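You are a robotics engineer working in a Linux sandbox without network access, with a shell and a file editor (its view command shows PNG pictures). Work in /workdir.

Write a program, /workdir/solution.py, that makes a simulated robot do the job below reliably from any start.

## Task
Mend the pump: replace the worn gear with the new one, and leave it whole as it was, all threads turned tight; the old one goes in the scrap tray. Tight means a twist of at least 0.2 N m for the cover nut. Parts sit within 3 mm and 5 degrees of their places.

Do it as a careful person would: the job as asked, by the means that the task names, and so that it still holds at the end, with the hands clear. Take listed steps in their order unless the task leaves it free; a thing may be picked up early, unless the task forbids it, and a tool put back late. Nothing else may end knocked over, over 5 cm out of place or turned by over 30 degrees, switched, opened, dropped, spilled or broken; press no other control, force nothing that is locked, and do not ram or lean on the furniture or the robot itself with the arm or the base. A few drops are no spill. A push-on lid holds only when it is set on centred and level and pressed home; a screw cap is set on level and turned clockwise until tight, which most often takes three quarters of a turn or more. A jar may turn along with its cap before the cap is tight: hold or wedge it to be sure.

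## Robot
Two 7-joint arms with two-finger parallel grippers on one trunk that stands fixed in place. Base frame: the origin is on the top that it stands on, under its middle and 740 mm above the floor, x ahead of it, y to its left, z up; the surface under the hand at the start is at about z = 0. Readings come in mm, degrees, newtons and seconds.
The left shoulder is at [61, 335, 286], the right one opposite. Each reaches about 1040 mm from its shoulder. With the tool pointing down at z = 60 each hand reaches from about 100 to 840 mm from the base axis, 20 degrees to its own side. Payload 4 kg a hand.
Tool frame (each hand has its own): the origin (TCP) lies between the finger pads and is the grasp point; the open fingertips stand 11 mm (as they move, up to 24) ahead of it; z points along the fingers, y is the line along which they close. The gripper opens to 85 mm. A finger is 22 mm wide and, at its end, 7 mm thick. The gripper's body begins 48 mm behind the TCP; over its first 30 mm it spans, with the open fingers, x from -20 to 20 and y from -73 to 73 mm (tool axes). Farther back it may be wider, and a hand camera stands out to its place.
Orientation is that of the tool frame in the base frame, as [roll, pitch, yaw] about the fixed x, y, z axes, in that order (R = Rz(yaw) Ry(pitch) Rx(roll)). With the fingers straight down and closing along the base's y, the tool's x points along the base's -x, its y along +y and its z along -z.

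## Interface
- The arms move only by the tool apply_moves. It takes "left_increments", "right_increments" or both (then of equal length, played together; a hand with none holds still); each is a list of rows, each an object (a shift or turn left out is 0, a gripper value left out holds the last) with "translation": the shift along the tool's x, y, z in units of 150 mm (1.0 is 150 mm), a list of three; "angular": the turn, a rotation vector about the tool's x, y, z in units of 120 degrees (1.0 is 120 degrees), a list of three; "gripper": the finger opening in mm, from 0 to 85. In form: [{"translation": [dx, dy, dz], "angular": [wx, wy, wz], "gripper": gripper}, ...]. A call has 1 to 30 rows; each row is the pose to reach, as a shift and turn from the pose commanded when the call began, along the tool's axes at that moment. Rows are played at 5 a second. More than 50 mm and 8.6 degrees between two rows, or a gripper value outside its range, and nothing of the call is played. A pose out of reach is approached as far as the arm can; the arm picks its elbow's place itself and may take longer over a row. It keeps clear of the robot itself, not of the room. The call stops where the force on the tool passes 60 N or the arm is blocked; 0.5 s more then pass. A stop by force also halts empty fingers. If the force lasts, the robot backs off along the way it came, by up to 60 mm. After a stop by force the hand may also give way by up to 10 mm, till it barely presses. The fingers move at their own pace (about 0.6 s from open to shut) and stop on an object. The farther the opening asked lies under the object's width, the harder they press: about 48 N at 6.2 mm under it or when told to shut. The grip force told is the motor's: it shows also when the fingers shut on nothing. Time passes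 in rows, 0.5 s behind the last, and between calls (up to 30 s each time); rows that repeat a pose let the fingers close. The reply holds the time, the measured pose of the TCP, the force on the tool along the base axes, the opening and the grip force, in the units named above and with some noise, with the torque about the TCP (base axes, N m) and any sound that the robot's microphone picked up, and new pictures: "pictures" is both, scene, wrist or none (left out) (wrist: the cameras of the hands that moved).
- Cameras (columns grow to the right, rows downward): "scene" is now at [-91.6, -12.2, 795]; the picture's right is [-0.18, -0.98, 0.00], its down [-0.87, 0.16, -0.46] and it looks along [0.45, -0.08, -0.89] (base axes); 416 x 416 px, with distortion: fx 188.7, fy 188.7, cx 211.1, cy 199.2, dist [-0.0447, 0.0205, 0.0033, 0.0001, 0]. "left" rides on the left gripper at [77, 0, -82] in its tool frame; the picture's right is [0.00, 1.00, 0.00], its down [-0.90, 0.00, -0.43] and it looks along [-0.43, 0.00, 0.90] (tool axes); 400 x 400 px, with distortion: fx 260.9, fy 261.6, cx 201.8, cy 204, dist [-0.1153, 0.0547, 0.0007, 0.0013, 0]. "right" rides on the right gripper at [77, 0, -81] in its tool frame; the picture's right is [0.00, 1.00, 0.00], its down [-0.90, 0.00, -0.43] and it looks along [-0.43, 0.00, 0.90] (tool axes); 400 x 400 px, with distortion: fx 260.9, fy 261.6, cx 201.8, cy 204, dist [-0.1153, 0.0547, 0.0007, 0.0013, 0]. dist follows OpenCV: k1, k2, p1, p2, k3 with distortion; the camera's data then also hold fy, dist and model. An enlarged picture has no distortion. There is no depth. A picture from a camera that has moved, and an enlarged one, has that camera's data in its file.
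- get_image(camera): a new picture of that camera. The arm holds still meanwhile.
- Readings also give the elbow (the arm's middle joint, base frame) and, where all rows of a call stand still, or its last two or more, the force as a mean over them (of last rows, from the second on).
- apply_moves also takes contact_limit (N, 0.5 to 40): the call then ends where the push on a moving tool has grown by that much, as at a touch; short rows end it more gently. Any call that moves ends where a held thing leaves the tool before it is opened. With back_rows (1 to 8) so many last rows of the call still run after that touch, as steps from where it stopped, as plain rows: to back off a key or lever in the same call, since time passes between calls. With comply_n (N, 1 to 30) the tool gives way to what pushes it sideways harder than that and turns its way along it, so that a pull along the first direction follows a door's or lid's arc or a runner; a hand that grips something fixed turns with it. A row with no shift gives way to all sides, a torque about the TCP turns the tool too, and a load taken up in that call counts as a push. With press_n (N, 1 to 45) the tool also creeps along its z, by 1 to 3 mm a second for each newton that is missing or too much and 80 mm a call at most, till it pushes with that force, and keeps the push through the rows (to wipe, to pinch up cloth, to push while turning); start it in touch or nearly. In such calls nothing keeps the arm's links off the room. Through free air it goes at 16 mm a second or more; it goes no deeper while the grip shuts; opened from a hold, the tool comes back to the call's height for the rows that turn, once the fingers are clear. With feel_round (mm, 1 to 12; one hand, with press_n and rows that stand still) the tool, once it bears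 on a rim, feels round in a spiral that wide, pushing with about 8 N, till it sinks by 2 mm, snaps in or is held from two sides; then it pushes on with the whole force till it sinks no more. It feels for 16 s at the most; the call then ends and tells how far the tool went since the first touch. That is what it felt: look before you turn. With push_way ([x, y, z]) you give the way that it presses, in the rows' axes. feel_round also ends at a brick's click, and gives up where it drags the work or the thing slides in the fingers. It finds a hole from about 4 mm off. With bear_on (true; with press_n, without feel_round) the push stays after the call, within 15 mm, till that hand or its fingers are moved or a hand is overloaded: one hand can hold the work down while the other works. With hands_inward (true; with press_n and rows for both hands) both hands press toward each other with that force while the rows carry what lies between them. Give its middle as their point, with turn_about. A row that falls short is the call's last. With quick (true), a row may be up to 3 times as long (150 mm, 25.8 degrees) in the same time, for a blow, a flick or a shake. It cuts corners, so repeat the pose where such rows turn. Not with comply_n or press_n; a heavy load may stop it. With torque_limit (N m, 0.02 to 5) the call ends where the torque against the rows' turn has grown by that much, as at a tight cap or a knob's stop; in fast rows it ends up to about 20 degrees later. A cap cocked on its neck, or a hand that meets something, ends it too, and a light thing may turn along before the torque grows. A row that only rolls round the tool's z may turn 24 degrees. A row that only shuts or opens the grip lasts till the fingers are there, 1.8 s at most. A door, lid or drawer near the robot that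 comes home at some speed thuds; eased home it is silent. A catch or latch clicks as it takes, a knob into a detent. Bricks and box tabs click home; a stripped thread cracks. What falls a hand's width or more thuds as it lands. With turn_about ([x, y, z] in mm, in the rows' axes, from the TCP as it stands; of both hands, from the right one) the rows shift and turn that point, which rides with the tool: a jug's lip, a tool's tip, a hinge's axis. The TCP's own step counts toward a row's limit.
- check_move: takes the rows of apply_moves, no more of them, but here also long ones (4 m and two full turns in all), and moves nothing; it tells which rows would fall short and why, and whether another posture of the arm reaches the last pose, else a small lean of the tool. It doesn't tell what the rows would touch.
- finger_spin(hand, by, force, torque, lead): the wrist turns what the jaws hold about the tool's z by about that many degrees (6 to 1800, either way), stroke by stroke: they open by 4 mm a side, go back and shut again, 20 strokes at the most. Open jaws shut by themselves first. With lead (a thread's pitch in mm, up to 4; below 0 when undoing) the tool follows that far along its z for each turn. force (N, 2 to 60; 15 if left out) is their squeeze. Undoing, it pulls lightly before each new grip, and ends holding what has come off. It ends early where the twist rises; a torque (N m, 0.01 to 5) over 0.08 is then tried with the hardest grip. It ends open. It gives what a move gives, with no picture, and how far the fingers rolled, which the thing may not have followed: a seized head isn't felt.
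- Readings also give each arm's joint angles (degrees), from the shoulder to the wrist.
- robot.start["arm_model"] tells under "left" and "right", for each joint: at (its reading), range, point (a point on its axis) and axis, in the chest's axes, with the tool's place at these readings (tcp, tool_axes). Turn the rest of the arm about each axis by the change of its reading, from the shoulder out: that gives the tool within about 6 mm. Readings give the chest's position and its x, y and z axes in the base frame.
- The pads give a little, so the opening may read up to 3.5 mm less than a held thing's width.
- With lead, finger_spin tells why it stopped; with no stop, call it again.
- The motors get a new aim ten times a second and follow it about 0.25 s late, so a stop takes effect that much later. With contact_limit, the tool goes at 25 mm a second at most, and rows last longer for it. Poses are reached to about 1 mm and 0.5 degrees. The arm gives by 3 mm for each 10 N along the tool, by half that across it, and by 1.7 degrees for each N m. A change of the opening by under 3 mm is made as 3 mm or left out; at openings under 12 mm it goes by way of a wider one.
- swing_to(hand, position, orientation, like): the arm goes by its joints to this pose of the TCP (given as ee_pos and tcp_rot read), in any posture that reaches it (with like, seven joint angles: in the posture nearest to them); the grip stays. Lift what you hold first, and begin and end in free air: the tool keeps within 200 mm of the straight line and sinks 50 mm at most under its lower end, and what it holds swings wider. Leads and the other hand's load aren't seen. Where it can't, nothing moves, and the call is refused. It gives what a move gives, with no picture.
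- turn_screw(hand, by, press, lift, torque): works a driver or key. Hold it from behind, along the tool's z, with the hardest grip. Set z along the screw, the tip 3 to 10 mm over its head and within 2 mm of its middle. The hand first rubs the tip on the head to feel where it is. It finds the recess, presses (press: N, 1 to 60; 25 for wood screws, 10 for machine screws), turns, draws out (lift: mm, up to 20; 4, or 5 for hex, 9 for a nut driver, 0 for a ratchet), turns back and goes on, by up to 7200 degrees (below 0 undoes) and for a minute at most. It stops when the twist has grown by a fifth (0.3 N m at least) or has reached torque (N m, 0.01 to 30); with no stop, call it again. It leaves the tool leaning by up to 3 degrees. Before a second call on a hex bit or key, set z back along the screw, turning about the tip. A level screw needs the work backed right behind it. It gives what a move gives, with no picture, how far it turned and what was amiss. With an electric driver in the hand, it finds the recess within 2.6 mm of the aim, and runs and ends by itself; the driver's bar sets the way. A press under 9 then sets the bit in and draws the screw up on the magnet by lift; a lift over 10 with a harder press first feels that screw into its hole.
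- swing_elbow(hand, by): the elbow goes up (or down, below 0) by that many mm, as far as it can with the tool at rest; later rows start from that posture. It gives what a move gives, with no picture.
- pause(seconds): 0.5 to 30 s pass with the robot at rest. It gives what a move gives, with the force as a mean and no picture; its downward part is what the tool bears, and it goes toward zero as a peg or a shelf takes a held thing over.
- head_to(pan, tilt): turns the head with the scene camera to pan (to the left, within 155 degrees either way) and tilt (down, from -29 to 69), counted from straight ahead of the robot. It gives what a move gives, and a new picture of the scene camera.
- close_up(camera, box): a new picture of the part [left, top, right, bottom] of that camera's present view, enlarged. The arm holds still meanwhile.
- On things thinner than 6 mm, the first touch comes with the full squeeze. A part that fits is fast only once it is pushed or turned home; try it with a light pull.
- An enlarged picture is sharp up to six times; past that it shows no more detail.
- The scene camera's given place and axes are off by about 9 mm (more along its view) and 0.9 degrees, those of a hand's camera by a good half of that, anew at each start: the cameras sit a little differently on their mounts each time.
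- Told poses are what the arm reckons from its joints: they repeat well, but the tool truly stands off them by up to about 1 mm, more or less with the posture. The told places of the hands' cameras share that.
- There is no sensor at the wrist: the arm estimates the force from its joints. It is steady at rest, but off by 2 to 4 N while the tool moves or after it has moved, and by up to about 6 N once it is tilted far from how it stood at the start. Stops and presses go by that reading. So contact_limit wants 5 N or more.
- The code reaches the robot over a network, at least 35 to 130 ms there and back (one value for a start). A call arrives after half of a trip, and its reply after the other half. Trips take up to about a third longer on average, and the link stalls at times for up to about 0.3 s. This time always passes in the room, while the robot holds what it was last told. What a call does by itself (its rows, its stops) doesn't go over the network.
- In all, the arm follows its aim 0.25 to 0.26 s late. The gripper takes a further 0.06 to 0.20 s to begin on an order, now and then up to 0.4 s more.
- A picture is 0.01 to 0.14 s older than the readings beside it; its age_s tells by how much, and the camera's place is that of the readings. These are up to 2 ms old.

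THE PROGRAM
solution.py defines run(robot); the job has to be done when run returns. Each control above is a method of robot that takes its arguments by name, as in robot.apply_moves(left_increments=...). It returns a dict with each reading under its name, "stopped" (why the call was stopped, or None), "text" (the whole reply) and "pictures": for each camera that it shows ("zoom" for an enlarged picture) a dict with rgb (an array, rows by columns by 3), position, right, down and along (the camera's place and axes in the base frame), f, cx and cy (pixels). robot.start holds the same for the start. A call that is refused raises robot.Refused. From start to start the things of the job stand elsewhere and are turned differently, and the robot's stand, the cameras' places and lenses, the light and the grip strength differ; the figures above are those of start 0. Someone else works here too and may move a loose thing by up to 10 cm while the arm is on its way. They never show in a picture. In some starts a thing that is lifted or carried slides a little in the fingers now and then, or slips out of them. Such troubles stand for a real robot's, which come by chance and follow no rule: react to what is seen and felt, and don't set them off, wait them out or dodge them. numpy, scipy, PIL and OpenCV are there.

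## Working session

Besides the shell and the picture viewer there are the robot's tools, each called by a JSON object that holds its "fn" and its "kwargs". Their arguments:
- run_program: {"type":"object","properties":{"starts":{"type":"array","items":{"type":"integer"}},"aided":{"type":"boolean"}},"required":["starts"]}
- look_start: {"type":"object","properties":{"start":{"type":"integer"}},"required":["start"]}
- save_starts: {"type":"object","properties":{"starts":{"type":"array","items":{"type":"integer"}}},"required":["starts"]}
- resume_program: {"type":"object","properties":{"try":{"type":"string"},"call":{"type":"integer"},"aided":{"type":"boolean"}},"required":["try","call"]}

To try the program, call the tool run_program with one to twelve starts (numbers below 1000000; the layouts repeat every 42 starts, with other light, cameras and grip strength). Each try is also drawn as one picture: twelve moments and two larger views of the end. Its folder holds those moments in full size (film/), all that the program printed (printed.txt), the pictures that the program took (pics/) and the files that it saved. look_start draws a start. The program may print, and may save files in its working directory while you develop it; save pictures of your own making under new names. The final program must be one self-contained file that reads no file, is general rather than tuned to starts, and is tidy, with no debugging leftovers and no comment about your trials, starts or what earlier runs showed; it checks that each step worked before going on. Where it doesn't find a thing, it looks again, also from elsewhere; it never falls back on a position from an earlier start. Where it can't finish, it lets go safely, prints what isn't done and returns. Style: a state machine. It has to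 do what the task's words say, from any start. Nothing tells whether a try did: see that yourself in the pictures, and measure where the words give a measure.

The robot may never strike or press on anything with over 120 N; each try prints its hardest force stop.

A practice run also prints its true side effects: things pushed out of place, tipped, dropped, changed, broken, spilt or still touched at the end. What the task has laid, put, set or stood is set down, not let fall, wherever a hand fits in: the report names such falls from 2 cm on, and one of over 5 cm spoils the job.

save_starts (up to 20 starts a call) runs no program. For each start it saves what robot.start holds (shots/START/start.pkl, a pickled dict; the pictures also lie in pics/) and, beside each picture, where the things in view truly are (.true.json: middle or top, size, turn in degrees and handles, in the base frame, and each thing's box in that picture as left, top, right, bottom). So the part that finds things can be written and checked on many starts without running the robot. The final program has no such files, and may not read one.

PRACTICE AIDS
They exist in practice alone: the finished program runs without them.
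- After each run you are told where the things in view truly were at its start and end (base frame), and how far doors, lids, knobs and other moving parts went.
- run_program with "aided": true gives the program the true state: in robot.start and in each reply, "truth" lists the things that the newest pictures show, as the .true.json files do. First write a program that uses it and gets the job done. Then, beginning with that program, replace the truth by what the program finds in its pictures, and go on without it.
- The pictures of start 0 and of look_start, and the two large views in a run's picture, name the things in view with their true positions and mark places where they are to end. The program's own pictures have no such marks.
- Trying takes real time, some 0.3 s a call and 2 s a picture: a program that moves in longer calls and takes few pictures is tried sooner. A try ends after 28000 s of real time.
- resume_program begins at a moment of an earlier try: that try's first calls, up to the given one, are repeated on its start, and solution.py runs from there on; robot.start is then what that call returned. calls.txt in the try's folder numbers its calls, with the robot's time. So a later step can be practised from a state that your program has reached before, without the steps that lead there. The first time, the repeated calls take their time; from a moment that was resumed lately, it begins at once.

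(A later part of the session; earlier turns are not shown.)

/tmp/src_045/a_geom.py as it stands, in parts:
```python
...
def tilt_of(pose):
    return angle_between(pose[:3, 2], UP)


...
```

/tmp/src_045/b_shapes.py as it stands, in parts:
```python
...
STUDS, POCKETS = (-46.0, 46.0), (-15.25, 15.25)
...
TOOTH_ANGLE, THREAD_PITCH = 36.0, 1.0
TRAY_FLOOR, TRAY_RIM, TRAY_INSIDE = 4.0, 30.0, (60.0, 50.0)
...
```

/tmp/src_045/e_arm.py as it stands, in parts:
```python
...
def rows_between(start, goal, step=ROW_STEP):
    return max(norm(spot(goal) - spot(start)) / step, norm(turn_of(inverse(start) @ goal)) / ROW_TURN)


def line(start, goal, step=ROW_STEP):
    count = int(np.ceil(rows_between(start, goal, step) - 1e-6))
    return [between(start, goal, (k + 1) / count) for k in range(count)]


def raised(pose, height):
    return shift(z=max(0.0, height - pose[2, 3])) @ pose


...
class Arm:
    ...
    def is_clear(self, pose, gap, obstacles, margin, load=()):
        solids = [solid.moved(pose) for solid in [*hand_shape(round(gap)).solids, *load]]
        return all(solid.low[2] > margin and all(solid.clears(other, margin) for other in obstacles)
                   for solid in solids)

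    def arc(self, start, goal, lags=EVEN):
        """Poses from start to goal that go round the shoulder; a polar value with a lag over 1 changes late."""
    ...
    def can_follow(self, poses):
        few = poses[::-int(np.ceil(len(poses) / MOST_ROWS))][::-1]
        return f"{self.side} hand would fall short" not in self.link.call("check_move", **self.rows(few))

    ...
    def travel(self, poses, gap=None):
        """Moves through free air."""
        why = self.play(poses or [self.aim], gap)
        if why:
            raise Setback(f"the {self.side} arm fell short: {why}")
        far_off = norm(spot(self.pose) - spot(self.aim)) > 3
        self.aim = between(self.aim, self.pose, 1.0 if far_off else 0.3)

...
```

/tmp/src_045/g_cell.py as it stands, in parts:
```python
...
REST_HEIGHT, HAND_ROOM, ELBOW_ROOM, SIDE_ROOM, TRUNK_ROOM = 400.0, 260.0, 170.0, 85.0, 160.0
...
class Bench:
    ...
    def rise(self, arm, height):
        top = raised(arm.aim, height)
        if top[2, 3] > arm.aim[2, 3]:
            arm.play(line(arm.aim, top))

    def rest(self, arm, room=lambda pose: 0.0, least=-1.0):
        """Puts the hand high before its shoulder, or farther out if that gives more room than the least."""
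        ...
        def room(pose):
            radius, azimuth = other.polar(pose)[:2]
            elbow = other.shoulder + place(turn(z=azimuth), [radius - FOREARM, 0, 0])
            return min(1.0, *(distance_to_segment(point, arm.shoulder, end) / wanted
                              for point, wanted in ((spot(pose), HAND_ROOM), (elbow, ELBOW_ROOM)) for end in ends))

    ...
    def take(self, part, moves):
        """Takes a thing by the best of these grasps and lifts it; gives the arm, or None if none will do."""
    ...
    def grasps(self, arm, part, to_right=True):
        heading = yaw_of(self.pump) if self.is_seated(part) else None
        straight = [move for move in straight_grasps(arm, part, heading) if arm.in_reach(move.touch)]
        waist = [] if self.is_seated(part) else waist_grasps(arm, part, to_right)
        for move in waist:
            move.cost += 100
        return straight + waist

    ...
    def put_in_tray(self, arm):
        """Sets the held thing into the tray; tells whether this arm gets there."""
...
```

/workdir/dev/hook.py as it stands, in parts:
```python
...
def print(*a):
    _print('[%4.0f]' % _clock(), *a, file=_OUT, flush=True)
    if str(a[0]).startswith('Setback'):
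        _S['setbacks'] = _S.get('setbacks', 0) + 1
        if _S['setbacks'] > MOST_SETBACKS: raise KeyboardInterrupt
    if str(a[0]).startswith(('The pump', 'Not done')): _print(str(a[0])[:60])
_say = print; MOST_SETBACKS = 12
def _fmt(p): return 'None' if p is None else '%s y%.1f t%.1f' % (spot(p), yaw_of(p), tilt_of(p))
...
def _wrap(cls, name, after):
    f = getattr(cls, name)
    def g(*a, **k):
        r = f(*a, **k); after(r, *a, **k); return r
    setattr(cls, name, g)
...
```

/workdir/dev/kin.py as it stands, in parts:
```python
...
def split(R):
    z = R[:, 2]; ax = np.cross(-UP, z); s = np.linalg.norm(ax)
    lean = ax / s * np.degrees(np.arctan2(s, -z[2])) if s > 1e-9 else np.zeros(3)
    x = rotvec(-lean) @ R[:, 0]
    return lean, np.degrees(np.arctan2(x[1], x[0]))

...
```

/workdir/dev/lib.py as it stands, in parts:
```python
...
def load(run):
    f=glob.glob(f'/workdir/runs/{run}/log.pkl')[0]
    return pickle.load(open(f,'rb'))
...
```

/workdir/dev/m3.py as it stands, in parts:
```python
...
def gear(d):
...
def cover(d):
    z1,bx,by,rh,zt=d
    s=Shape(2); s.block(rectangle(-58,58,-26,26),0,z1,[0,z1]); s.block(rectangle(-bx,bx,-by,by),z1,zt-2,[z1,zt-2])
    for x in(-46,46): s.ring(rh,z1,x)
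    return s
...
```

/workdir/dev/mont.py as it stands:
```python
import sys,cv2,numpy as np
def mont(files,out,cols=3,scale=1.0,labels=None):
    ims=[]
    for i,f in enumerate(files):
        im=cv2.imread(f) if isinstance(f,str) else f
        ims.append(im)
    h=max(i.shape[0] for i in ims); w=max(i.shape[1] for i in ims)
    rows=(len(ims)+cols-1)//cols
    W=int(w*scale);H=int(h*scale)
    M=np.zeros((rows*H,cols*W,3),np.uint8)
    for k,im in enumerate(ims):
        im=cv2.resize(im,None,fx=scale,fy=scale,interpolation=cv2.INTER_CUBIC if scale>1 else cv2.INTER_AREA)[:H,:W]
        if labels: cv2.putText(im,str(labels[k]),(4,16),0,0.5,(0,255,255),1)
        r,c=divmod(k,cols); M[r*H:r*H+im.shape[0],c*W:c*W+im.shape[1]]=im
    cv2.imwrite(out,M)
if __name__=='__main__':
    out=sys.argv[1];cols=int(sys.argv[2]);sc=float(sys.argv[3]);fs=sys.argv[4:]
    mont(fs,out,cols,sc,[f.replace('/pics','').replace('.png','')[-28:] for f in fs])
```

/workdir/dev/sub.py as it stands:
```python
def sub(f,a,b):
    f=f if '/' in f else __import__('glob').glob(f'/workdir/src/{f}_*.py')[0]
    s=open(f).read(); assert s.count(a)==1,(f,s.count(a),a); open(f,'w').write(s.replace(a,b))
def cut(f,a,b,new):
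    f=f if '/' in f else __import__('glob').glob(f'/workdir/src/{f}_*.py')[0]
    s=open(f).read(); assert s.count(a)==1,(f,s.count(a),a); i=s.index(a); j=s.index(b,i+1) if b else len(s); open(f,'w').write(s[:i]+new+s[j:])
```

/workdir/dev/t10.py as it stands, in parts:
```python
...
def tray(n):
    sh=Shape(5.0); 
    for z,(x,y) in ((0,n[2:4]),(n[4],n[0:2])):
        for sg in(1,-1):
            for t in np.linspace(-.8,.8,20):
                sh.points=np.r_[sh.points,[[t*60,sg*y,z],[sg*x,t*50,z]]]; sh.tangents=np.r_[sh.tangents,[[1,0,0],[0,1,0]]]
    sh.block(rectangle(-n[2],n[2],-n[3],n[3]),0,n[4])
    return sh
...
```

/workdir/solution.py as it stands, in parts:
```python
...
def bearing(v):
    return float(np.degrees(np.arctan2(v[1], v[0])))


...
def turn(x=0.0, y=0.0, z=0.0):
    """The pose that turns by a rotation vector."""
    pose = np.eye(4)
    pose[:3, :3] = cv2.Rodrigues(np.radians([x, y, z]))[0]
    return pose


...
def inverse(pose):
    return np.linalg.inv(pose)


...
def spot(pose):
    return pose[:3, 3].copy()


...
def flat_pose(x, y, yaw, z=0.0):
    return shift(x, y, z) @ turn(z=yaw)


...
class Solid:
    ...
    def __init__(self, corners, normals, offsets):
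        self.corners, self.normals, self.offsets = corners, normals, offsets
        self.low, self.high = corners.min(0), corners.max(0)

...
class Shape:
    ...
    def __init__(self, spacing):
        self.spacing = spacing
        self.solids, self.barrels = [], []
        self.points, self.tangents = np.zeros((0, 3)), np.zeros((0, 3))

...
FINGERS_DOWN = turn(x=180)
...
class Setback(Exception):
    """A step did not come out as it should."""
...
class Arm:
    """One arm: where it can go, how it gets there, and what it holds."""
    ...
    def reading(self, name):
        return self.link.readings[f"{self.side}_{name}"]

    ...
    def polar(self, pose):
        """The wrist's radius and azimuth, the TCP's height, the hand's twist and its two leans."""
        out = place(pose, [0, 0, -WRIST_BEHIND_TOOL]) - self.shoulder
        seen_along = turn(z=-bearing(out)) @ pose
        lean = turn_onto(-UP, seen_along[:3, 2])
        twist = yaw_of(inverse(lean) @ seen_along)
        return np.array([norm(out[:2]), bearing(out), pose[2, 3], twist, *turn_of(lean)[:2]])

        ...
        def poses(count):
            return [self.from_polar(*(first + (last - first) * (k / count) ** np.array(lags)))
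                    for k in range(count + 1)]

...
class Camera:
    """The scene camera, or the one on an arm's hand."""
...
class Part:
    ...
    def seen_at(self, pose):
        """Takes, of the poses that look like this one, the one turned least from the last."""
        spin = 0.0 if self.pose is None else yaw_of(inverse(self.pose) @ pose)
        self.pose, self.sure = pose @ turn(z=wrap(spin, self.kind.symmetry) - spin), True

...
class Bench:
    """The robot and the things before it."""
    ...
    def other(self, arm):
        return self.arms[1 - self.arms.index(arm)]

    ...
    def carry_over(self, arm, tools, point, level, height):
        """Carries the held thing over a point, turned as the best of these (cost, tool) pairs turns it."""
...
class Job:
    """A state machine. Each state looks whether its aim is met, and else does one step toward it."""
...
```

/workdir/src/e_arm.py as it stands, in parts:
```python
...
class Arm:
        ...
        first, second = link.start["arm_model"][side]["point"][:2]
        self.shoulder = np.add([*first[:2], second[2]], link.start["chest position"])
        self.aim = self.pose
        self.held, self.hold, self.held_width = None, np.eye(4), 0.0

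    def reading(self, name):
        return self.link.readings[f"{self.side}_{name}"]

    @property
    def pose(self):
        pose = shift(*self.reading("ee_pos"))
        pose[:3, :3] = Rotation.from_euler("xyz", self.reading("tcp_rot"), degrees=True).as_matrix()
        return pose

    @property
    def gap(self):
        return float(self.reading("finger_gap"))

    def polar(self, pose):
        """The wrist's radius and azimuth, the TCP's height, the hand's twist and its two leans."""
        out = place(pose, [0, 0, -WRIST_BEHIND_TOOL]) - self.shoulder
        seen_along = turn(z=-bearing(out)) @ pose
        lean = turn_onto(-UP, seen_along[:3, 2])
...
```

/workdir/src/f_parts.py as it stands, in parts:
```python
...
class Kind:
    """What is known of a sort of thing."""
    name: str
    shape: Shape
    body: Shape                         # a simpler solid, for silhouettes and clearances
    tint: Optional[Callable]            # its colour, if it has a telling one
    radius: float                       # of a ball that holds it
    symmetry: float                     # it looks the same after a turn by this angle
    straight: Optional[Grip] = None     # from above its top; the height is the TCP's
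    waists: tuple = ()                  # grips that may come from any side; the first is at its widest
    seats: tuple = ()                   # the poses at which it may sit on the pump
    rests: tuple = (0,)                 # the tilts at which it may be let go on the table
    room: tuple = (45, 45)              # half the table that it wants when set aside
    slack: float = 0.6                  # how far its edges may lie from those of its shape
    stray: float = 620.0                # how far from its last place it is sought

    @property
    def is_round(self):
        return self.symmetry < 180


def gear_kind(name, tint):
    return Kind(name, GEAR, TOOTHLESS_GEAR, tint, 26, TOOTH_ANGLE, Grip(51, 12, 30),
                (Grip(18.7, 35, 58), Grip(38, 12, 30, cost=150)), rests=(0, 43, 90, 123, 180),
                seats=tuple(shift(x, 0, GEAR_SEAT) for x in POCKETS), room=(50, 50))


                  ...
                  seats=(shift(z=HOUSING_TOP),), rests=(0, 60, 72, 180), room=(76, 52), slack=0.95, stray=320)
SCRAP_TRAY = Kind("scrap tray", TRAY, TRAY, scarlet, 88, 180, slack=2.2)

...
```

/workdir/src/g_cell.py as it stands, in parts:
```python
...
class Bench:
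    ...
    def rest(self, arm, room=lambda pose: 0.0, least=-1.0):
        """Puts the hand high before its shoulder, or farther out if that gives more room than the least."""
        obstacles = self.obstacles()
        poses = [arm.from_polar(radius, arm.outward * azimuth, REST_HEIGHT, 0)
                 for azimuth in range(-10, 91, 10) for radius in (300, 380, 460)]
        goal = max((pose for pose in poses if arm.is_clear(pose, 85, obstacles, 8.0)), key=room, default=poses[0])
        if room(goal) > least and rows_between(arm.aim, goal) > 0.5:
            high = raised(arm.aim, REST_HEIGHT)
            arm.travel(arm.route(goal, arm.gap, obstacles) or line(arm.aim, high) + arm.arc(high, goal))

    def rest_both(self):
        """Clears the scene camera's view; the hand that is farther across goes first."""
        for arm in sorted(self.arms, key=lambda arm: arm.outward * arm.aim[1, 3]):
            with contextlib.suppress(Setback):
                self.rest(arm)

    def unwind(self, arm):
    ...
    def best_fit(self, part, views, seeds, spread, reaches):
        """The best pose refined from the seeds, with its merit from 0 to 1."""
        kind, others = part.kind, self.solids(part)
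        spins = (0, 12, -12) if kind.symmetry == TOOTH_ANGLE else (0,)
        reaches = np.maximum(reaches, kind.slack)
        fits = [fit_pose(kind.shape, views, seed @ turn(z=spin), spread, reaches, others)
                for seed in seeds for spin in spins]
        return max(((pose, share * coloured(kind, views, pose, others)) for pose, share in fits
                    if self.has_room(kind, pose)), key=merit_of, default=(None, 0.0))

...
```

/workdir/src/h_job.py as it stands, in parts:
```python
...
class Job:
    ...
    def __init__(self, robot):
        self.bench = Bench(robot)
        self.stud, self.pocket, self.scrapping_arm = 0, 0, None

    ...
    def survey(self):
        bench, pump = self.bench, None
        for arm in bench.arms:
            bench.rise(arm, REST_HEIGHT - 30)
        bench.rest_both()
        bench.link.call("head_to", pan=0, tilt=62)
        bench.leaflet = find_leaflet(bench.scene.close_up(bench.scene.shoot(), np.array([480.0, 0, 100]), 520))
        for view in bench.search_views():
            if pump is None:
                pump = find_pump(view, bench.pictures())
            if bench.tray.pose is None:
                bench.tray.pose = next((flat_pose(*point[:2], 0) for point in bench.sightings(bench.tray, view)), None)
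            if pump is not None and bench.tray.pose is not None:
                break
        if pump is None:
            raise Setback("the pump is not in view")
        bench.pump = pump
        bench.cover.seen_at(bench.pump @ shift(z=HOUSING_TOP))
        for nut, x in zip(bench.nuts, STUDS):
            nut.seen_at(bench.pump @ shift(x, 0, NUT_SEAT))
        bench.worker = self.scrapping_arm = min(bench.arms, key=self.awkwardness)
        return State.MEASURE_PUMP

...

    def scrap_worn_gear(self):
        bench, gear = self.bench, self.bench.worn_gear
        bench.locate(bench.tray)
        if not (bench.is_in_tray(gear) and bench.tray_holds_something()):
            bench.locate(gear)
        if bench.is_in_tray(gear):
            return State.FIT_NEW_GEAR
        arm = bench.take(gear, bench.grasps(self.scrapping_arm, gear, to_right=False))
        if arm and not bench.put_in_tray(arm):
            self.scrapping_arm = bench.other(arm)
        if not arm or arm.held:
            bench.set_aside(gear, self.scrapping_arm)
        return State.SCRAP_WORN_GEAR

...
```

View /workdir/runs/046_start93854/film.png

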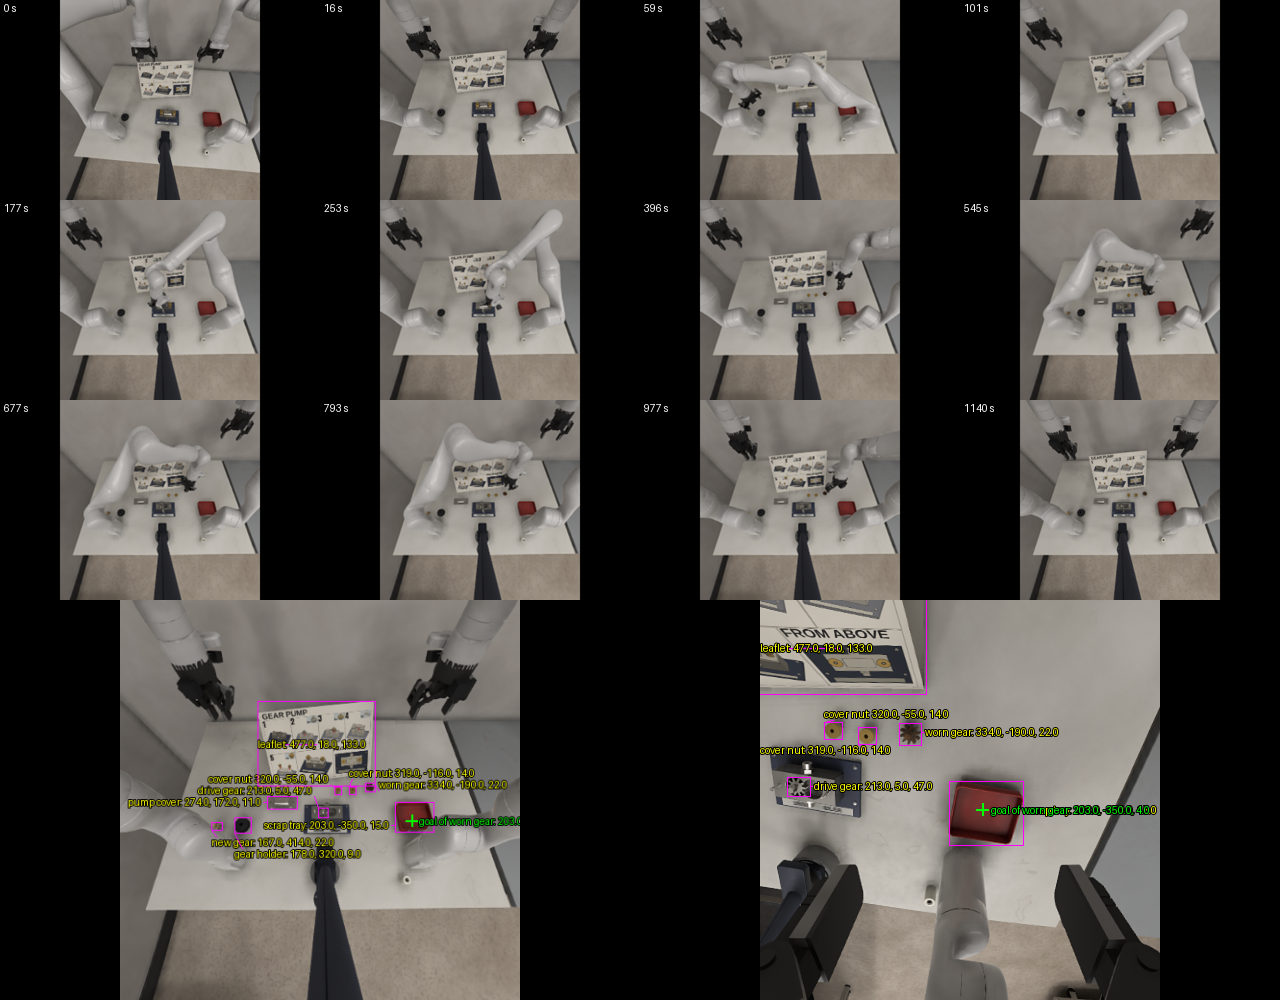

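```bash
cd /workdir; awk '$2>330 && $2<560' runs/046_start93854/calls.txt | awk '{printf "%s:%s:%s  ", $1,$2,$4} END{print ""}' | fold -w 200; ls runs/046_start93854/pics | tail -n +1 | head -0; ls runs/046_start93854/pics | wc -l; cat dev/hook.py; cat dev/t40.py
```

```text
190:331.3:apply_moves  191:331.4:get_image  192:331.4:close_up  193:331.7:check_move  194:336.1:apply_moves  195:336.1:get_image  196:336.5:check_move  197:337.4:apply_moves  198:337.5:get_image  199:
337.6:close_up  200:337.8:check_move  201:341.0:apply_moves  202:341.0:get_image  203:341.2:close_up  204:341.4:check_move  205:348.7:apply_moves  206:348.8:get_image  207:348.9:close_up  208:349.8:ap
ply_moves  209:352.1:apply_moves  210:353.3:apply_moves  211:355.1:apply_moves  212:356.2:apply_moves  213:356.3:check_move  214:358.5:apply_moves  215:359.5:pause  216:360.6:pause  217:361.7:apply_mo
ves  218:362.6:apply_moves  219:363.0:check_move  220:365.3:apply_moves  221:365.4:get_image  222:365.7:check_move  223:366.8:apply_moves  224:366.8:get_image  225:366.9:close_up  226:367.1:check_move
  227:368.7:apply_moves  228:368.7:get_image  229:368.8:close_up  230:375.6:check_move  231:378.0:apply_moves  232:378.0:get_image  233:378.1:close_up  234:379.1:apply_moves  235:381.4:apply_moves  23
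6:383.1:apply_moves  237:384.0:apply_moves  238:385.9:check_move  239:387.1:apply_moves  240:387.1:get_image  241:387.2:check_move  242:388.6:apply_moves  243:389.3:apply_moves  244:391.2:apply_moves 
 245:392.2:apply_moves  246:392.2:check_move  247:393.4:apply_moves  248:393.7:check_move  249:395.0:apply_moves  250:395.1:get_image  251:395.5:check_move  252:397.0:apply_moves  253:397.0:get_image 
 254:397.1:close_up  255:397.3:check_move  256:399.8:apply_moves  257:399.9:get_image  258:399.9:close_up  259:404.8:apply_moves  260:404.8:check_move  261:410.9:apply_moves  262:411.1:check_move  263
:413.3:apply_moves  264:413.3:get_image  265:413.4:close_up  266:413.5:check_move  267:416.6:apply_moves  268:416.7:get_image  269:416.7:close_up  270:416.9:check_move  271:420.1:apply_moves  272:420.
2:get_image  273:420.2:close_up  274:422.8:check_move  275:426.9:apply_moves  276:427.0:get_image  277:427.1:close_up  278:428.3:apply_moves  279:430.6:apply_moves  280:432.7:apply_moves  281:433.6:ap
ply_moves  282:435.8:apply_moves  283:436.8:pause  284:437.9:apply_moves  285:440.2:apply_moves  286:440.3:check_move  287:441.4:apply_moves  288:441.5:get_image  289:441.7:check_move  290:443.6:apply
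_moves  291:444.3:apply_moves  292:446.3:apply_moves  293:447.4:apply_moves  294:447.5:check_move  295:448.6:apply_moves  296:448.6:get_image  297:448.7:close_up  298:450.2:apply_moves  299:451.3:paus
e  300:456.8:apply_moves  301:456.9:check_move  302:459.0:apply_moves  303:459.1:get_image  304:459.1:close_up  305:460.2:apply_moves  306:462.5:apply_moves  307:463.6:apply_moves  308:464.6:apply_mov
es  309:466.4:apply_moves  310:467.5:pause  311:468.8:apply_moves  312:472.1:apply_moves  313:472.1:check_move  314:473.4:apply_moves  315:473.4:get_image  316:473.6:check_move  317:474.7:apply_moves 
 318:475.6:apply_moves  319:477.6:apply_moves  320:478.5:apply_moves  321:479.6:apply_moves  322:479.7:get_image  323:479.8:close_up  324:481.0:apply_moves  325:482.0:pause  326:486.4:apply_moves  327
:488.5:apply_moves  328:494.7:apply_moves  329:494.7:check_move  330:499.2:apply_moves  331:499.3:get_image  332:499.3:close_up  333:500.5:apply_moves  334:502.9:apply_moves  335:503.8:apply_moves  33
6:504.7:apply_moves  337:507.5:apply_moves  338:508.6:pause  339:509.9:apply_moves  340:513.0:apply_moves  341:513.0:check_move  342:514.1:apply_moves  343:514.2:get_image  344:516.3:apply_moves  345:
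516.4:check_move  346:517.5:apply_moves  347:518.4:apply_moves  348:520.4:apply_moves  349:521.5:apply_moves  350:522.6:apply_moves  351:522.7:get_image  352:522.7:close_up  353:524.0:apply_moves  354
:525.0:pause  355:529.2:apply_moves  356:531.2:apply_moves  357:537.3:apply_moves  358:537.4:check_move  359:541.7:apply_moves  360:541.7:get_image  361:541.8:close_up  362:542.9:apply_moves  363:545.
2:apply_moves  364:546.4:apply_moves  365:547.3:apply_moves  366:549.4:apply_moves  367:550.4:pause  368:551.1:apply_moves  369:554.5:apply_moves  370:555.5:apply_moves  371:556.4:apply_moves  372:557
.4:pause  
370


# ======================= DEV ONLY =======================
import pickle as _pk, time as _tm, traceback as _tb
np.set_printoptions(precision=1, suppress=True, linewidth=200)
_LOG = []; _S = {}
def _clock(): return _S['link'].readings.get('clock', 0) if 'link' in _S else 0
_OUT = open('log.txt', 'w'); _print = print
def print(*a):
    _print('[%4.0f]' % _clock(), *a, file=_OUT, flush=True)
    if str(a[0]).startswith('Setback'):
        _S['setbacks'] = _S.get('setbacks', 0) + 1
        if _S['setbacks'] > MOST_SETBACKS: raise KeyboardInterrupt
    if str(a[0]).startswith(('The pump', 'Not done')): _print(str(a[0])[:60])
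_say = print; MOST_SETBACKS = 12
def _fmt(p): return 'None' if p is None else '%s y%.1f t%.1f' % (spot(p), yaw_of(p), tilt_of(p))
_NAMES = {'cover': 'pump cover'}
def _truth(part):
    T = [t for t in _S.get('truth', []) if t['name'] == _NAMES.get(part.kind.name, part.kind.name) and 'centre' in t]
    if not T or part.pose is None: return ''
    c = place(part.pose, [0, 0, {'cover': 11, 'cover nut': 13.5, 'scrap tray': 15}.get(part.kind.name, 21.5)])
    t = min(T, key=lambda t: norm(c - t['centre']))
    return 'err %s dyaw %.1f ttilt %s' % (c - t['centre'], wrap(yaw_of(part.pose) - t['yaw'], part.kind.symmetry), t.get('tilt'))
def _wrap(cls, name, after):
    f = getattr(cls, name)
    def g(*a, **k):
        r = f(*a, **k); after(r, *a, **k); return r
    setattr(cls, name, g)
def _call(r, link, name, **k):
    _S['link'] = link; _S['n'] = _S.get('n', 0) + 1
    if 'truth' in r: _S['truth'] = r['truth']
    if name == 'check_move':
        for key in r:
            if 'fall short' in key: _S['short'] = _S.get('short', 0) + 1; _S['short'] % 5 == 1 and _say('   check_move:', str(r[key])[:150])
    elif r.get('stopped') and 'force on the tool changed' not in r['stopped'] or 'heard' in r['text'] or 'feel_round' in k or name == 'finger_spin':
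        _say('   ', name, [x for x in k if 'incr' not in x], [l[:170] for l in r['text'].split('\n') if not l.startswith(('chest', 'head', 'left_', 'right_', 'left joints', 'right joints', 'truth', 'clock'))])
_wrap(Link, 'call', _call)
def _view(v, cam, pic):
    v.idx = len(_LOG); a = cam.arm
    b = _S['job'].bench
    _LOG.append(dict(cam=cam.name, pic={**pic, 'rgb': cv2.imencode('.png', pic['rgb'])[1]}, told=v.told, corr=cam.correction, tc=v.table_colour, tool=a and a.pose, gap=a and a.gap, truth=_S.get('truth'), clock=_clock(),
                     pump=b.pump, leaflet=b.leaflet, parts=[(p.pose, p.sure) for p in b.parts], held=a and a.held and b.parts.index(a.held)))
_wrap(Camera, 'view_of', _view)
def _bf(r, b, part, views, seeds, *a):
    ids = [v.idx for v in views]; _S['merit'] = max(r[1], _S['merit']) if ids == _S.get('views') else r[1]; _S['views'] = ids; _S.setdefault('fits', []).append((b.parts.index(part), _S['views'], seeds, a, r))
_wrap(Bench, 'best_fit', _bf)
_wrap(Bench, 'check', lambda r, b, arm, p: _say('  check', p.kind.name, _S['views'], '%.2f' % _S['merit'], _fmt(p.pose), _truth(p)))
_wrap(Bench, 'check_hold', lambda r, b, arm: _say('  hold', arm.held.kind.name, _S['views'], '%.2f' % _S['merit'], spot(arm.hold), 'tilt %.1f' % lean_of(arm.hold), _truth(arm.held)))
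_wrap(Bench, 'measure', lambda r, b, p, pt: _say('  measure', p.kind.name, pt, r, _S.get('views'), '%.2f' % _S.get('merit', 0), _fmt(p.pose), _truth(p)))
_wrap(Bench, 'calibrate', lambda r, b, arm: _say('  calibrate', arm.side, spot(b.cameras[arm].correction), turn_of(b.cameras[arm].correction).round(2).tolist(), 'pump', _fmt(b.pump)))
_wrap(Bench, 'free_spot', lambda r, b, p, arms: _say('  spot', p.kind.name, spot(r)[:2], 'view', len(_LOG) - 1))
_wrap(Bench, 'take', lambda r, b, p, m: _say('  take', p.kind.name, r and (r.side, 'lean %.0f gap %.1f' % (lean_of(r.aim), r.gap)), len(m)))
_wrap(Bench, 'lower', lambda r, b, m: _say('  lowered', 'lean %.0f' % lean_of(m.touch), 'short', _S['short_by']))
_wrap(Bench, 'push_home', lambda r, b, arm, tool: _say('  push_home', r, spot(arm.pose) - spot(tool), _truth(arm.held)))
_wrap(Bench, 'come_out', lambda r, b, a: _say('  COME_OUT', a.side, r, a.polar(a.aim), _tb.extract_stack()[-4].name))
_wrap(Arm, 'unwind', lambda r, a: _say('  UNWIND', a.side, a.reading('joint angles'), spot(a.pose)))
def _wound(r, a, *x, **k):
    w = a.is_wound_up()
    if w != _S.get(('w', a.side), False): _S['w', a.side] = w; _say('  wound', a.side, w, a.reading('joint angles'))
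_wrap(Arm, 'travel', _wound)
_tr = Arm.travel
def _travel(a, poses, gap=None):
    if a.held and poses:
        h = max(a.held.kind.body.corners_at(p @ a.hold)[:, 2].min() for p in poses)
        if h > 112: _say('  HIGH', a.held.kind.name, round(h), spot(a.aim), spot(poses[-1]))
    return _tr(a, poses, gap)
Arm.travel = _travel
_wrap(Arm, 'feel_to', lambda r, *a: _S.__setitem__('short_by', round(r, 1)))
_wrap(Job, 'nut_is_free', lambda r, j: _say('  free?', r, _truth(j.nut)))
_wrap(Job, 'survey', lambda r, j: _say('  survey pump', _fmt(j.bench.pump), 'leaflet', _fmt(j.bench.leaflet), 'tray', _fmt(j.bench.tray.pose), j.bench.worker.side))
def _announce(name):
    f = getattr(Job, name)
    def g(j):
        if _S.get('state') != (name, j.stud): _S['state'] = (name, j.stud); _say(name.upper(), j.stud, 'call', _S.get('n'))
        if name == STOP_AT: raise KeyboardInterrupt
        return f(j)
    setattr(Job, name, g)
STOP_AT = None
for _st in list(State)[:-1]: _announce(_st.name.lower())
def run(robot):
    j = _S['job'] = Job(robot)
    try: j.run()
    except KeyboardInterrupt: pass
    except Exception: print(_tb.format_exc()); _print('CRASH')
    _pk.dump(dict(v2=1, views=_LOG, fits=_S.get('fits')), open('log.pkl', 'wb'))
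    _say('cpu %.0f s, %d pictures' % (_tm.process_time(), len(_LOG)))
    _print(_S.get('state'), 'setbacks', _S.get('setbacks', 0))
exec(open('/workdir/dev/lib.py').read())
class R: pass
def state(s,pic,pump,leaf,gear,tray):
    r=R(); r.start=pickle.load(open(f'/workdir/shots/{s}/start.pkl','rb')); j=Job(r); b=j.bench; arm=b.worker=b.arms[0]
    d=json.load(open(f'/workdir/runs/036_start{s}/pics/{pic}.json'))
    arm.aim=told_pose(d)@inverse(b.cameras[arm].mount)
    b.pump=flat_pose(*pump); b.leaflet=flat_pose(*leaf); b.cover.seen_at(b.pump@shift(z=HOUSING_TOP))
    for n,x in zip(b.nuts,STUDS): n.seen_at(b.pump@shift(x,0,NUT_SEAT))
    b.new_gear.seen_at(flat_pose(*gear)); b.tray.pose=flat_pose(*tray)
    arm.twist=lambda: arm.polar(arm.aim)[3]
    return j,b,arm
CASES=[(546010,'041_left',(213,-110,-90),(587,7,-88),(82,230,0),(203,-450,0)),(42029,'051_left',(213,-210,-90),(581,-236,-78),(34,209,0),(203,-550,0)),(630029,'046_left',(213,-210,-90),(581,-236,-78),(34,209,0),(203,-550,0))]
if __name__=='__main__':
  for c in CASES:
    j,b,arm=state(*c); print(c[0],'tcp',spot(arm.aim),'polar',arm.polar(arm.aim),'free_ys',np.array(b.free_ys))
    arm.aim=raised(arm.aim,170); obs=b.obstacles(); names={id(p):f'post{k}' for k,p in enumerate(b.posts)}
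    for half in (150,70):
        mv=grasp(arm,j.turning_pose(-half),TURNING_GRIP); print(' half',half,'reach',arm.in_reach(mv.hover),arm.in_reach(mv.touch),arm.polar(mv.hover),'route',arm.route(mv.hover,42,obs) is not None)
        for h in TRAVEL_HEIGHTS[1:]:
            st,en=raised(arm.aim,h),raised(mv.hover,h); ps=arm.arc(st,en); bad=[]
            for k,p in enumerate(ps):
                for o in obs:
                    if not arm.is_clear(p,85,[o],8.0): bad.append((k,names.get(id(o),str(o.low.round()))))
            print('   h',h,len(ps),bad[:3],bad[-1:] )
```

```bash
cd /workdir; cat dev/build.sh; python - <<'E'
import re
s=open('dev/hook.py').read()
if 'WHERE' not in s:
    s=s.replace("STOP_AT = None","""_si = Setback.__init__
def _sinit(e, *a):
    Exception.__init__(e, *a); _say('  WHERE', [f.name for f in _tb.extract_stack()[:-1] if f.name not in ('g', 'run', '<module>', '_travel')][-6:])
Setback.__init__ = _sinit
def _rest(r, b, arm, *a): _S['rest'] = None
_rs = Bench.rest
def _rest(b, arm, *a):
    try: return _rs(b, arm, *a)
    except Setback:
        _say('  REST FAILED', arm.side, arm.polar(arm.aim), arm.reading('joint angles'), 'other', spot(b.other(arm).aim), b.other(arm).reading('elbow')); raise
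Bench.rest = _rest
_wrap(Bench, 'carry_over', lambda r, b, arm, *a: r is None and _say('  NO CARRY', arm.side, _fmt(arm.hold), arm.polar(arm.aim), _fmt(b.tray.pose)))
STOP_AT = None""")
    s=s.replace("MOST_SETBACKS = 12","MOST_SETBACKS = 4")
    open('dev/hook.py','w').write(s)
E
cp solution.py /tmp/final_046.py; dev/build.sh dev fit_new_gear; tail -3 solution.py
```

```text
#!/bin/bash
# build.sh final | dev [stop state]
cd /workdir; cat src/*.py > solution.py
if [ "$1" = dev ]; then sed "s/^STOP_AT = None/STOP_AT = ${2:+\'$2\'}${2:-None}/; s/'$2'$2/'$2'/" dev/hook.py >> solution.py; fi
python3 -c "import ast;ast.parse(open('solution.py').read())" && wc -l solution.py
2350 solution.py
    _pk.dump(dict(v2=1, views=_LOG, fits=_S.get('fits')), open('log.pkl', 'wb'))
    _say('cpu %.0f s, %d pictures' % (_tm.process_time(), len(_LOG)))
    _print(_S.get('state'), 'setbacks', _S.get('setbacks', 0))
```

```bash
cd /workdir; ls runs/046_start93854/pics | grep png | sed -n 55,100p | tr '\n' ' '; cat dev/strip.py
```

```text
240_zoom.png 255_right.png 258_right.png 259_zoom.png 262_right.png 263_zoom.png 267_right.png 268_zoom.png 275_right.png 285_right.png 289_right.png 290_zoom.png 293_right.png 294_zoom.png 300_left.png 301_zoom.png 305_left.png 306_zoom.png 309_left.png 310_zoom.png 313_left.png 314_zoom.png 326_left.png 334_left.png 335_zoom.png 341_left.png 342_zoom.png 354_left.png 361_left.png 362_zoom.png 371_left.png 372_zoom.png 383_left.png 392_left.png 393_zoom.png 401_left.png 402_zoom.png 419_right.png 422_right.png 423_zoom.png 426_right.png 427_zoom.png 432_left.png 433_zoom.png 444_left.png 453_left.png """strip.py out run first last [cols] [size]: the zoom pictures of a try in that range."""
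import sys, glob, cv2, numpy as np
out, run, a, b = sys.argv[1], sys.argv[2], int(sys.argv[3]), int(sys.argv[4])
cols = int(sys.argv[5]) if len(sys.argv) > 5 else 8; size = int(sys.argv[6]) if len(sys.argv) > 6 else 190
kind = sys.argv[7] if len(sys.argv) > 7 else 'zoom'
fs = sorted((int(f.split('/')[-1].split('_')[0]), f) for f in glob.glob(f'runs/{run}/pics/*{kind}.png'))
t = []
for n, f in fs:
    if a <= n <= b:
        im = cv2.resize(cv2.imread(f), (size, size), interpolation=cv2.INTER_AREA); cv2.putText(im, str(n), (3, 14), 0, 0.5, (0, 255, 255), 1, cv2.LINE_AA); t.append(im)
while len(t) % cols: t.append(np.zeros((size, size, 3), np.uint8))
cv2.imwrite(out, np.vstack([np.hstack(t[k:k + cols]) for k in range(0, len(t), cols)]))
```

{"fn": "run_program", "kwargs": {"starts": [93854]}}

```text
start 93854: the program ran to its end; ended at 375 s after 244 calls; force stops 0; side effects: none; picture: runs/047_start93854/film.png
truly, at the start (base frame, mm): pump cover middle [213.0, -10.0, 62.0], turned -90.0 degrees; cover nut middle [213.0, 36.0, 73.0], turned -90.0 degrees; cover nut middle [213.0, -56.0, 73.0], turned -90.0 degrees; scrap tray top [203.0, -350.0, 4.0], turned -90.0 degrees; leaflet middle [477.0, 18.0, 133.0], turned -82.0 degrees; scrap tray middle [203.0, -350.0, 15.0], turned -90.0 degrees
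truly, at the end (base frame, mm): drive gear middle [213.0, 5.0, 47.0], turned -90.0 degrees; pump cover middle [274.0, 170.0, 11.0], turned -90.0 degrees; cover nut middle [320.0, -55.0, 14.0], turned 70.0 degrees; cover nut middle [320.0, -115.0, 14.0], turned 63.0 degrees; worn gear middle [222.0, -359.0, 23.0], turned -132.0 degrees; scrap tray top [203.0, -350.0, 4.0], turned -90.0 degrees; scrap tray middle [203.0, -350.0, 15.0], turned -90.0 degrees; long roller middle [-27.0, -270.0, 23.0], turned -98.0 degrees
('fit_new_gear', 0) setbacks 1
```

```bash
cd /workdir; tail -22 runs/047_start93854/log.txt | cut -c1-220; python dev/strip.py /tmp/s.png 046_start93854 235 345 7 190; python - <<'E'
exec(open('/workdir/dev/lib.py').read())
import glob
for f in sorted(glob.glob('/workdir/runs/046_start93854/pics/*.json')):
    n=int(f.split('/')[-1][:3])
    if 235<n<345 and 'zoom' not in f:
        d=json.load(open(f)); print(f.split('/')[-1], np.round(d['position']), np.round(d['along'],2))
E
```

```text
[ 304]   lowered lean 0 short 8.2
[ 304]   check cover nut [34] 0.89 [ 320.5 -115.9    0. ] y-169.7 t0.0 
[ 304] PARK_COVER 0 call 167
[ 307]   spot cover [272.6 169.3] view 35
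[ 310]   check cover [37] 0.75 [213.3 -10.9  50.9] y-89.9 t0.0 
[ 317]   take cover ('right', 'lean 0 gap 28.1') 2
[ 325]   lowered lean 0 short 8.2
[ 325]   check cover [39] 0.72 [274.1 169.3   0. ] y-89.8 t0.0 
[ 325] LOOK_INSIDE 0 call 188
[ 328] SCRAP_WORN_GEAR 0 call 192
[ 338]   measure scrap tray [ 210.  -357.9   15. ] True [44, 46] 0.74 [ 214.3 -357.9    0. ] y0.1 t0.0 
[ 344]   check worn gear [48] 0.92 [213.  -26.1  25.5] y-71.9 t0.0 
[ 352]   take worn gear ('right', 'lean 0 gap 11.9') 9
[ 355]   check scrap tray [50] 0.67 [ 213.9 -359.6    0. ] y-0.3 t0.0 
[ 361]   lowered lean 24 short 8.0
[ 363]   check scrap tray [53] 0.57 [ 213.9 -359.6    0. ] y-0.3 t0.0 
[ 363]   WHERE ['_run_module_as_main', '_run_code', 'scrap_worn_gear', 'tray_holds_something']
[ 363] Setback while putting the worn gear into the scrap tray: the tray is no longer where it was.
[ 372]   measure scrap tray [ 203.7 -342.1   15. ] True [56, 58] 0.96 [ 202.5 -349.7    0. ] y-89.8 t0.0 
[ 375]   check scrap tray [61] 1.00 [ 202.5 -349.4    0. ] y-89.9 t0.0 
[ 375] FIT_NEW_GEAR 0 call 244
[ 375] cpu 25 s, 62 pictures
239_right.json [213.  51. 236.] [ 0.   -0.43 -0.9 ]
255_right.json [ 364. -232.  245.] [-0.08 -0.42 -0.9 ]
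258_right.json [ 349. -183.  224.] [-0.   -0.43 -0.9 ]
262_right.json [ 230. -201.  239.] [ 0.01 -0.49 -0.87]
267_right.json [ 335. -118.  169.] [-0.36 -0.49 -0.8 ]
275_right.json [ 348. -165.  257.] [-0.23 -0.36 -0.9 ]
285_right.json [ 334. -169.  261.] [-0.02 -0.43 -0.9 ]
289_right.json [ 334. -180.  241.] [-0.02 -0.43 -0.9 ]
293_right.json [ 442. -229.  209.] [-0.58 -0.3  -0.76]
300_left.json [166. -94. 279.] [ 0.42  0.13 -0.9 ]
305_left.json [305. -30. 307.] [-0.17  0.39 -0.9 ]
309_left.json [201. 111. 343.] [-0.38 -0.2  -0.9 ]
313_left.json [ 312. -264.  190.] [ 0.12  0.42 -0.9 ]
326_left.json [ 332. -218.  258.] [ 0.02  0.43 -0.9 ]
334_left.json [ 335. -130.  198.] [-0.01 -0.3  -0.95]
341_left.json [ 288. -253.  213.] [ 0.26  0.35 -0.9 ]
```

View /tmp/s.png

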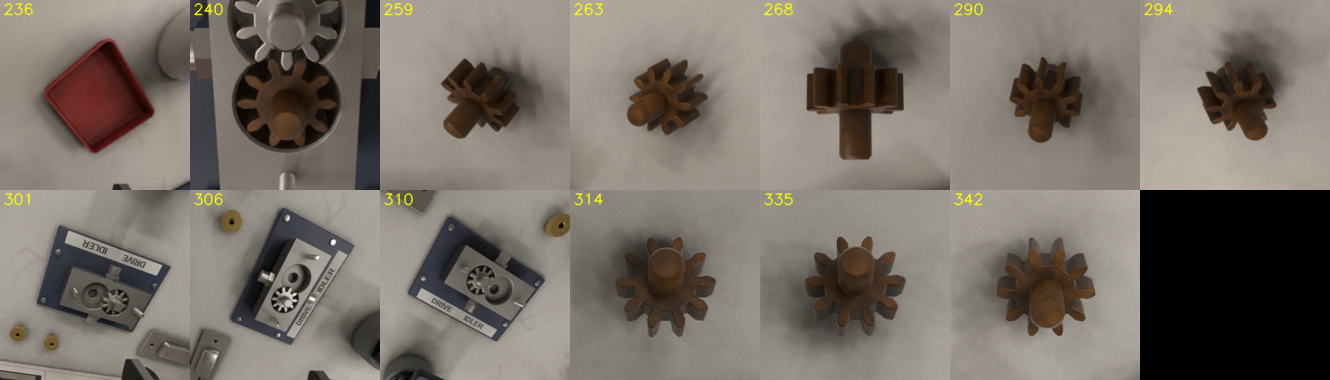

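```bash
cd /workdir; grep -h "measure scrap tray" runs/04[0-5]*/log.txt runs/039*/log.txt | awk '{for(i=1;i<=NF;i++) if($i ~ /^[01]\.[0-9][0-9]$/) print $i}' | sort | uniq -c | head -40 | tr '\n' ';'; echo; grep -n "TRAY_INSIDE =\|TRAY_INSIDE,\|TRAY_FLOOR" src/b_shapes.py
cat src/*.py > solution.py; cat >> solution.py <<'E'

np.set_printoptions(precision=1, suppress=True, linewidth=200)
def run(robot):
    Camera.__init__ = lambda *a: None
    r = robot.start
    print([k for k in r])
    j = Job(robot); b = j.bench; L, R = b.arms
    b.pump = flat_pose(213, -10, -90); b.leaflet = flat_pose(477, 18, -82); b.tray.seen_at(flat_pose(203, -350, -90))
    b.cover.seen_at(flat_pose(274, 170, -90)); b.nuts[0].seen_at(flat_pose(320, -55, 0)); b.nuts[1].seen_at(flat_pose(320, -115, 0))
    b.free_ys += [440, -440]
    for a in b.arms: print(a.side, a.polar(a.aim), spot(a.aim), a.reading('joint angles'), a.reading('elbow'), a.gap)
    L.held, L.held_width = b.worn_gear, 12
    b.worn_gear.pose = flat_pose(*spot(L.aim)[:2], 0, L.aim[2, 3] - 51); L.hold = inverse(L.aim) @ b.worn_gear.pose
    call = b.link.call
    def c(name, **k):
        r = call(name, **k)
        print(name, list(k), [x[:300] for x in r if 'fall short' in x], [l[:300] for l in r['text'].split('\n') if not l.startswith(('chest', 'head', 'left_', 'right_', 'clock'))])
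        for a in b.arms: print('   ', a.side, a.polar(a.pose), spot(a.pose), a.reading('joint angles'), a.reading('elbow'))
        return r
    b.link.call = c
    tr = Arm.travel
    def t(a, poses, gap=None):
        print('TRAVEL', a.side, len(poses), a.polar(poses[-1]), spot(poses[-1])); return tr(a, poses, gap)
    Arm.travel = t
    way = spot(b.tray.pose) - L.shoulder
    tools = [(0, turn(z=bearing(way)) @ turn(y=lean) @ turn(z=twist) @ FINGERS_DOWN) for lean in range(-40, 41, 8) for twist in range(-150, 151, 30)]
    try: print(b.carry_over(L, tools, spot(b.tray.pose), TRAY_FLOOR, 42))
    except Setback as e: print('SETBACK', e)
E
```

```text
      1 0.71;      1 0.86;      1 0.87;      4 0.88;      1 0.90;      1 0.92;      1 0.94;      1 0.99;     25 1.00;
12:TRAY_FLOOR, TRAY_RIM, TRAY_INSIDE = 4.0, 30.0, (60.0, 50.0)
78:    shape.block(rectangle(-x - 1.5, x + 1.5, -y - 2.5, y + 2.5), 0, TRAY_FLOOR)
81:        wall.block(rectangle(out, out + 4.6, -along - 4.6, along + 4.6), TRAY_FLOOR, TRAY_RIM)
```

{"fn": "resume_program", "kwargs": {"try": "046_start93854", "call": 308}}

```text
start 93854: the program ran to its end; ended at 466 s after 1 calls; force stops 0; side effects: gp worn is still touched; picture: runs/048_start93854/film.png
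truly, at the start (base frame, mm): pump cover middle [213.0, -10.0, 62.0], turned -90.0 degrees; cover nut middle [213.0, 36.0, 73.0], turned -90.0 degrees; cover nut middle [213.0, -56.0, 73.0], turned -90.0 degrees; scrap tray top [203.0, -350.0, 4.0], turned -90.0 degrees; leaflet middle [477.0, 18.0, 133.0], turned -82.0 degrees; scrap tray middle [203.0, -350.0, 15.0], turned -90.0 degrees
truly, at the end (base frame, mm): drive gear middle [213.0, 5.0, 47.0], turned -90.0 degrees; new gear middle [167.0, 414.0, 22.0], turned 7.0 degrees; pump cover middle [274.0, 172.0, 11.0], turned -90.0 degrees; cover nut middle [320.0, -55.0, 14.0], turned 69.0 degrees; cover nut middle [319.0, -116.0, 14.0], turned 64.0 degrees; worn gear middle [334.0, -191.0, 77.0], turned -73.0 degrees; scrap tray top [203.0, -350.0, 4.0], turned -90.0 degrees; scrap tray middle [203.0, -350.0, 15.0], turned -90.0 degrees; leaflet middle [477.0, 18.0, 133.0], turned -82.0 degrees; long roller middle [-27.0, -270.0, 23.0], turned -98.0 degrees
['stopped', 'text', 'clock', 'left_ee_pos', 'left_tcp_rot', 'left_contact_force', 'left_ft_torque', 'left_finger_gap', 'left_finger_force', 'left_joint angles', 'left_elbow', 'right_ee_pos', 'right_tcp_rot', 'right_contact_force', 'right_ft_torque', 'right_finger_gap', 'right_finger_force', 'right_joint angles', 'right_elbow', "left joints allow a turn about the tool's z of", 'chest position', 'chest axes', 'head pan, tilt', 'pictures', 'arm_model']
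left [588.7 -62.2 106.3 -65.    0.    0. ] [ 334.3 -190.7  106.3] [39.3, 58.7, -52.2, 69.5, 45.3, 72.0, 36.7] [341.1, 110.2, 508.9] 11.9
right [460.1 -10.  399.9   0.1  -0.1   0.1] [ 512.4 -410.   399.9] [-30.4, 24.0, -35.3, 63.2, 13.7, 96.8, -10.7] [200.9, -421.1, 672.0] 85.1
TRAVEL right 7 [300.  10. 400.   0.   0.   0.] [ 355.3 -277.8  400. ]
apply_moves ['right_increments'] [] ['right hand out of reach, approached as far as the arm can: row 6 (row 6: the arm would meet the other arm; short by 6.0 mm and 1.0 degrees)', "right joints allow a turn about the tool's z of: [170.0, -180.0]"]
    left [588.4 -62.3 106.  -64.9   0.   -0.1] [ 334.3 -191.   106. ] [39.3, 58.8, -52.2, 69.5, 45.3, 71.9, 36.7] [340.9, 110.1, 507.9]
    right [325.7   6.9 400.1  -0.3  -0.2  -0.3] [ 385.  -291.9  400.1] [-31.8, 3.3, -40.8, 86.9, 2.4, 90.2, -2.3] [74.0, -347.0, 706.0]
SETBACK the right arm fell short: out of reach
```

```bash
cd /workdir; python - <<'E'
exec(open('dev/sub.py').read())
sub('g','''        goal = max((pose for pose in poses if arm.is_clear(pose, 85, obstacles, 8.0)), key=room, default=poses[0])
        if room(goal) > least and rows_between(arm.aim, goal) > 0.5:
            high = raised(arm.aim, REST_HEIGHT)
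            arm.travel(arm.route(goal, arm.gap, obstacles) or line(arm.aim, high) + arm.arc(high, goal))
''','''        poses = [pose for pose in poses if arm.is_clear(pose, 85, obstacles, 8.0)] or poses[:1]
        high = raised(arm.aim, REST_HEIGHT)
        for goal in sorted(poses, key=room, reverse=True):
            if room(goal) <= least or rows_between(arm.aim, goal) < 0.5:
                return
            route = arm.route(goal, arm.gap, obstacles) or line(arm.aim, high) + arm.arc(high, goal)
            if arm.can_follow(route):
                with contextlib.suppress(Setback):
                    return arm.travel(route)
                break
        self.rise(arm, REST_HEIGHT)
''')
sub('g','''            with contextlib.suppress(Setback):
                self.rest(arm)
''','''            self.rest(arm)
''')
sub('g','''        spins = (0, 12, -12) if kind.symmetry == TOOTH_ANGLE else (0,)
''','')
sub('g','for seed in seeds for spin in spins]','for seed in seeds for spin in kind.spins]')
sub('f','''    stray: float = 620.0                # how far from its last place it is sought
''','''    stray: float = 620.0                # how far from its last place it is sought
    spins: tuple = (0,)                 # the turns of a guessed pose from which a fit is begun
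''')
sub('f','for x in POCKETS), room=(50, 50))','for x in POCKETS), room=(50, 50), spins=(0, 12, -12))')
sub('f','88, 180, slack=2.2)','88, 180, slack=2.2, spins=(0, 90))')
sub('h','self.stud, self.pocket, self.scrapping_arm = 0, 0, None','self.stud, self.pocket, self.tray_misses = 0, 0, collections.Counter()')
sub('h','bench.worker = self.scrapping_arm = min(','bench.worker = min(')
sub('h','''    def scrap_worn_gear(self):
''','''    @property
    def scrapping_arm(self):
        """The worker, till it has missed the tray twice; then the arms take turns."""
        return min(self.bench.arms, key=lambda arm: (self.tray_misses[arm] // 2, arm is not self.bench.worker))

    def scrap_worn_gear(self):
''')
sub('h','''        arm = bench.take(gear, bench.grasps(self.scrapping_arm, gear, to_right=False))
        if arm and not bench.put_in_tray(arm):
            self.scrapping_arm = bench.other(arm)
''','''        upright = tilt_of(gear.pose) < 10
        arm = bench.take(gear, bench.grasps(self.scrapping_arm, gear, to_right=bool(self.tray_misses)))
        if arm and not bench.put_in_tray(arm):
            self.tray_misses[arm] += 2 if upright else 1    # no grasp does better than that of an upright gear
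''')
E
grep -n "rest(\|rest_both()" src/*.py
```

```text
src/g_cell.py:71:    def rest(self, arm, room=lambda pose: 0.0, least=-1.0):
src/g_cell.py:91:            self.rest(arm)
src/g_cell.py:122:        self.rest(other, room, room(other.aim) + 0.1 if other.aim[2, 3] > REST_HEIGHT - 30 else -1.0)
src/g_cell.py:308:                    self.rest_both()
src/h_job.py:48:                    self.bench.rest_both()
src/h_job.py:101:        bench.rest_both()
```

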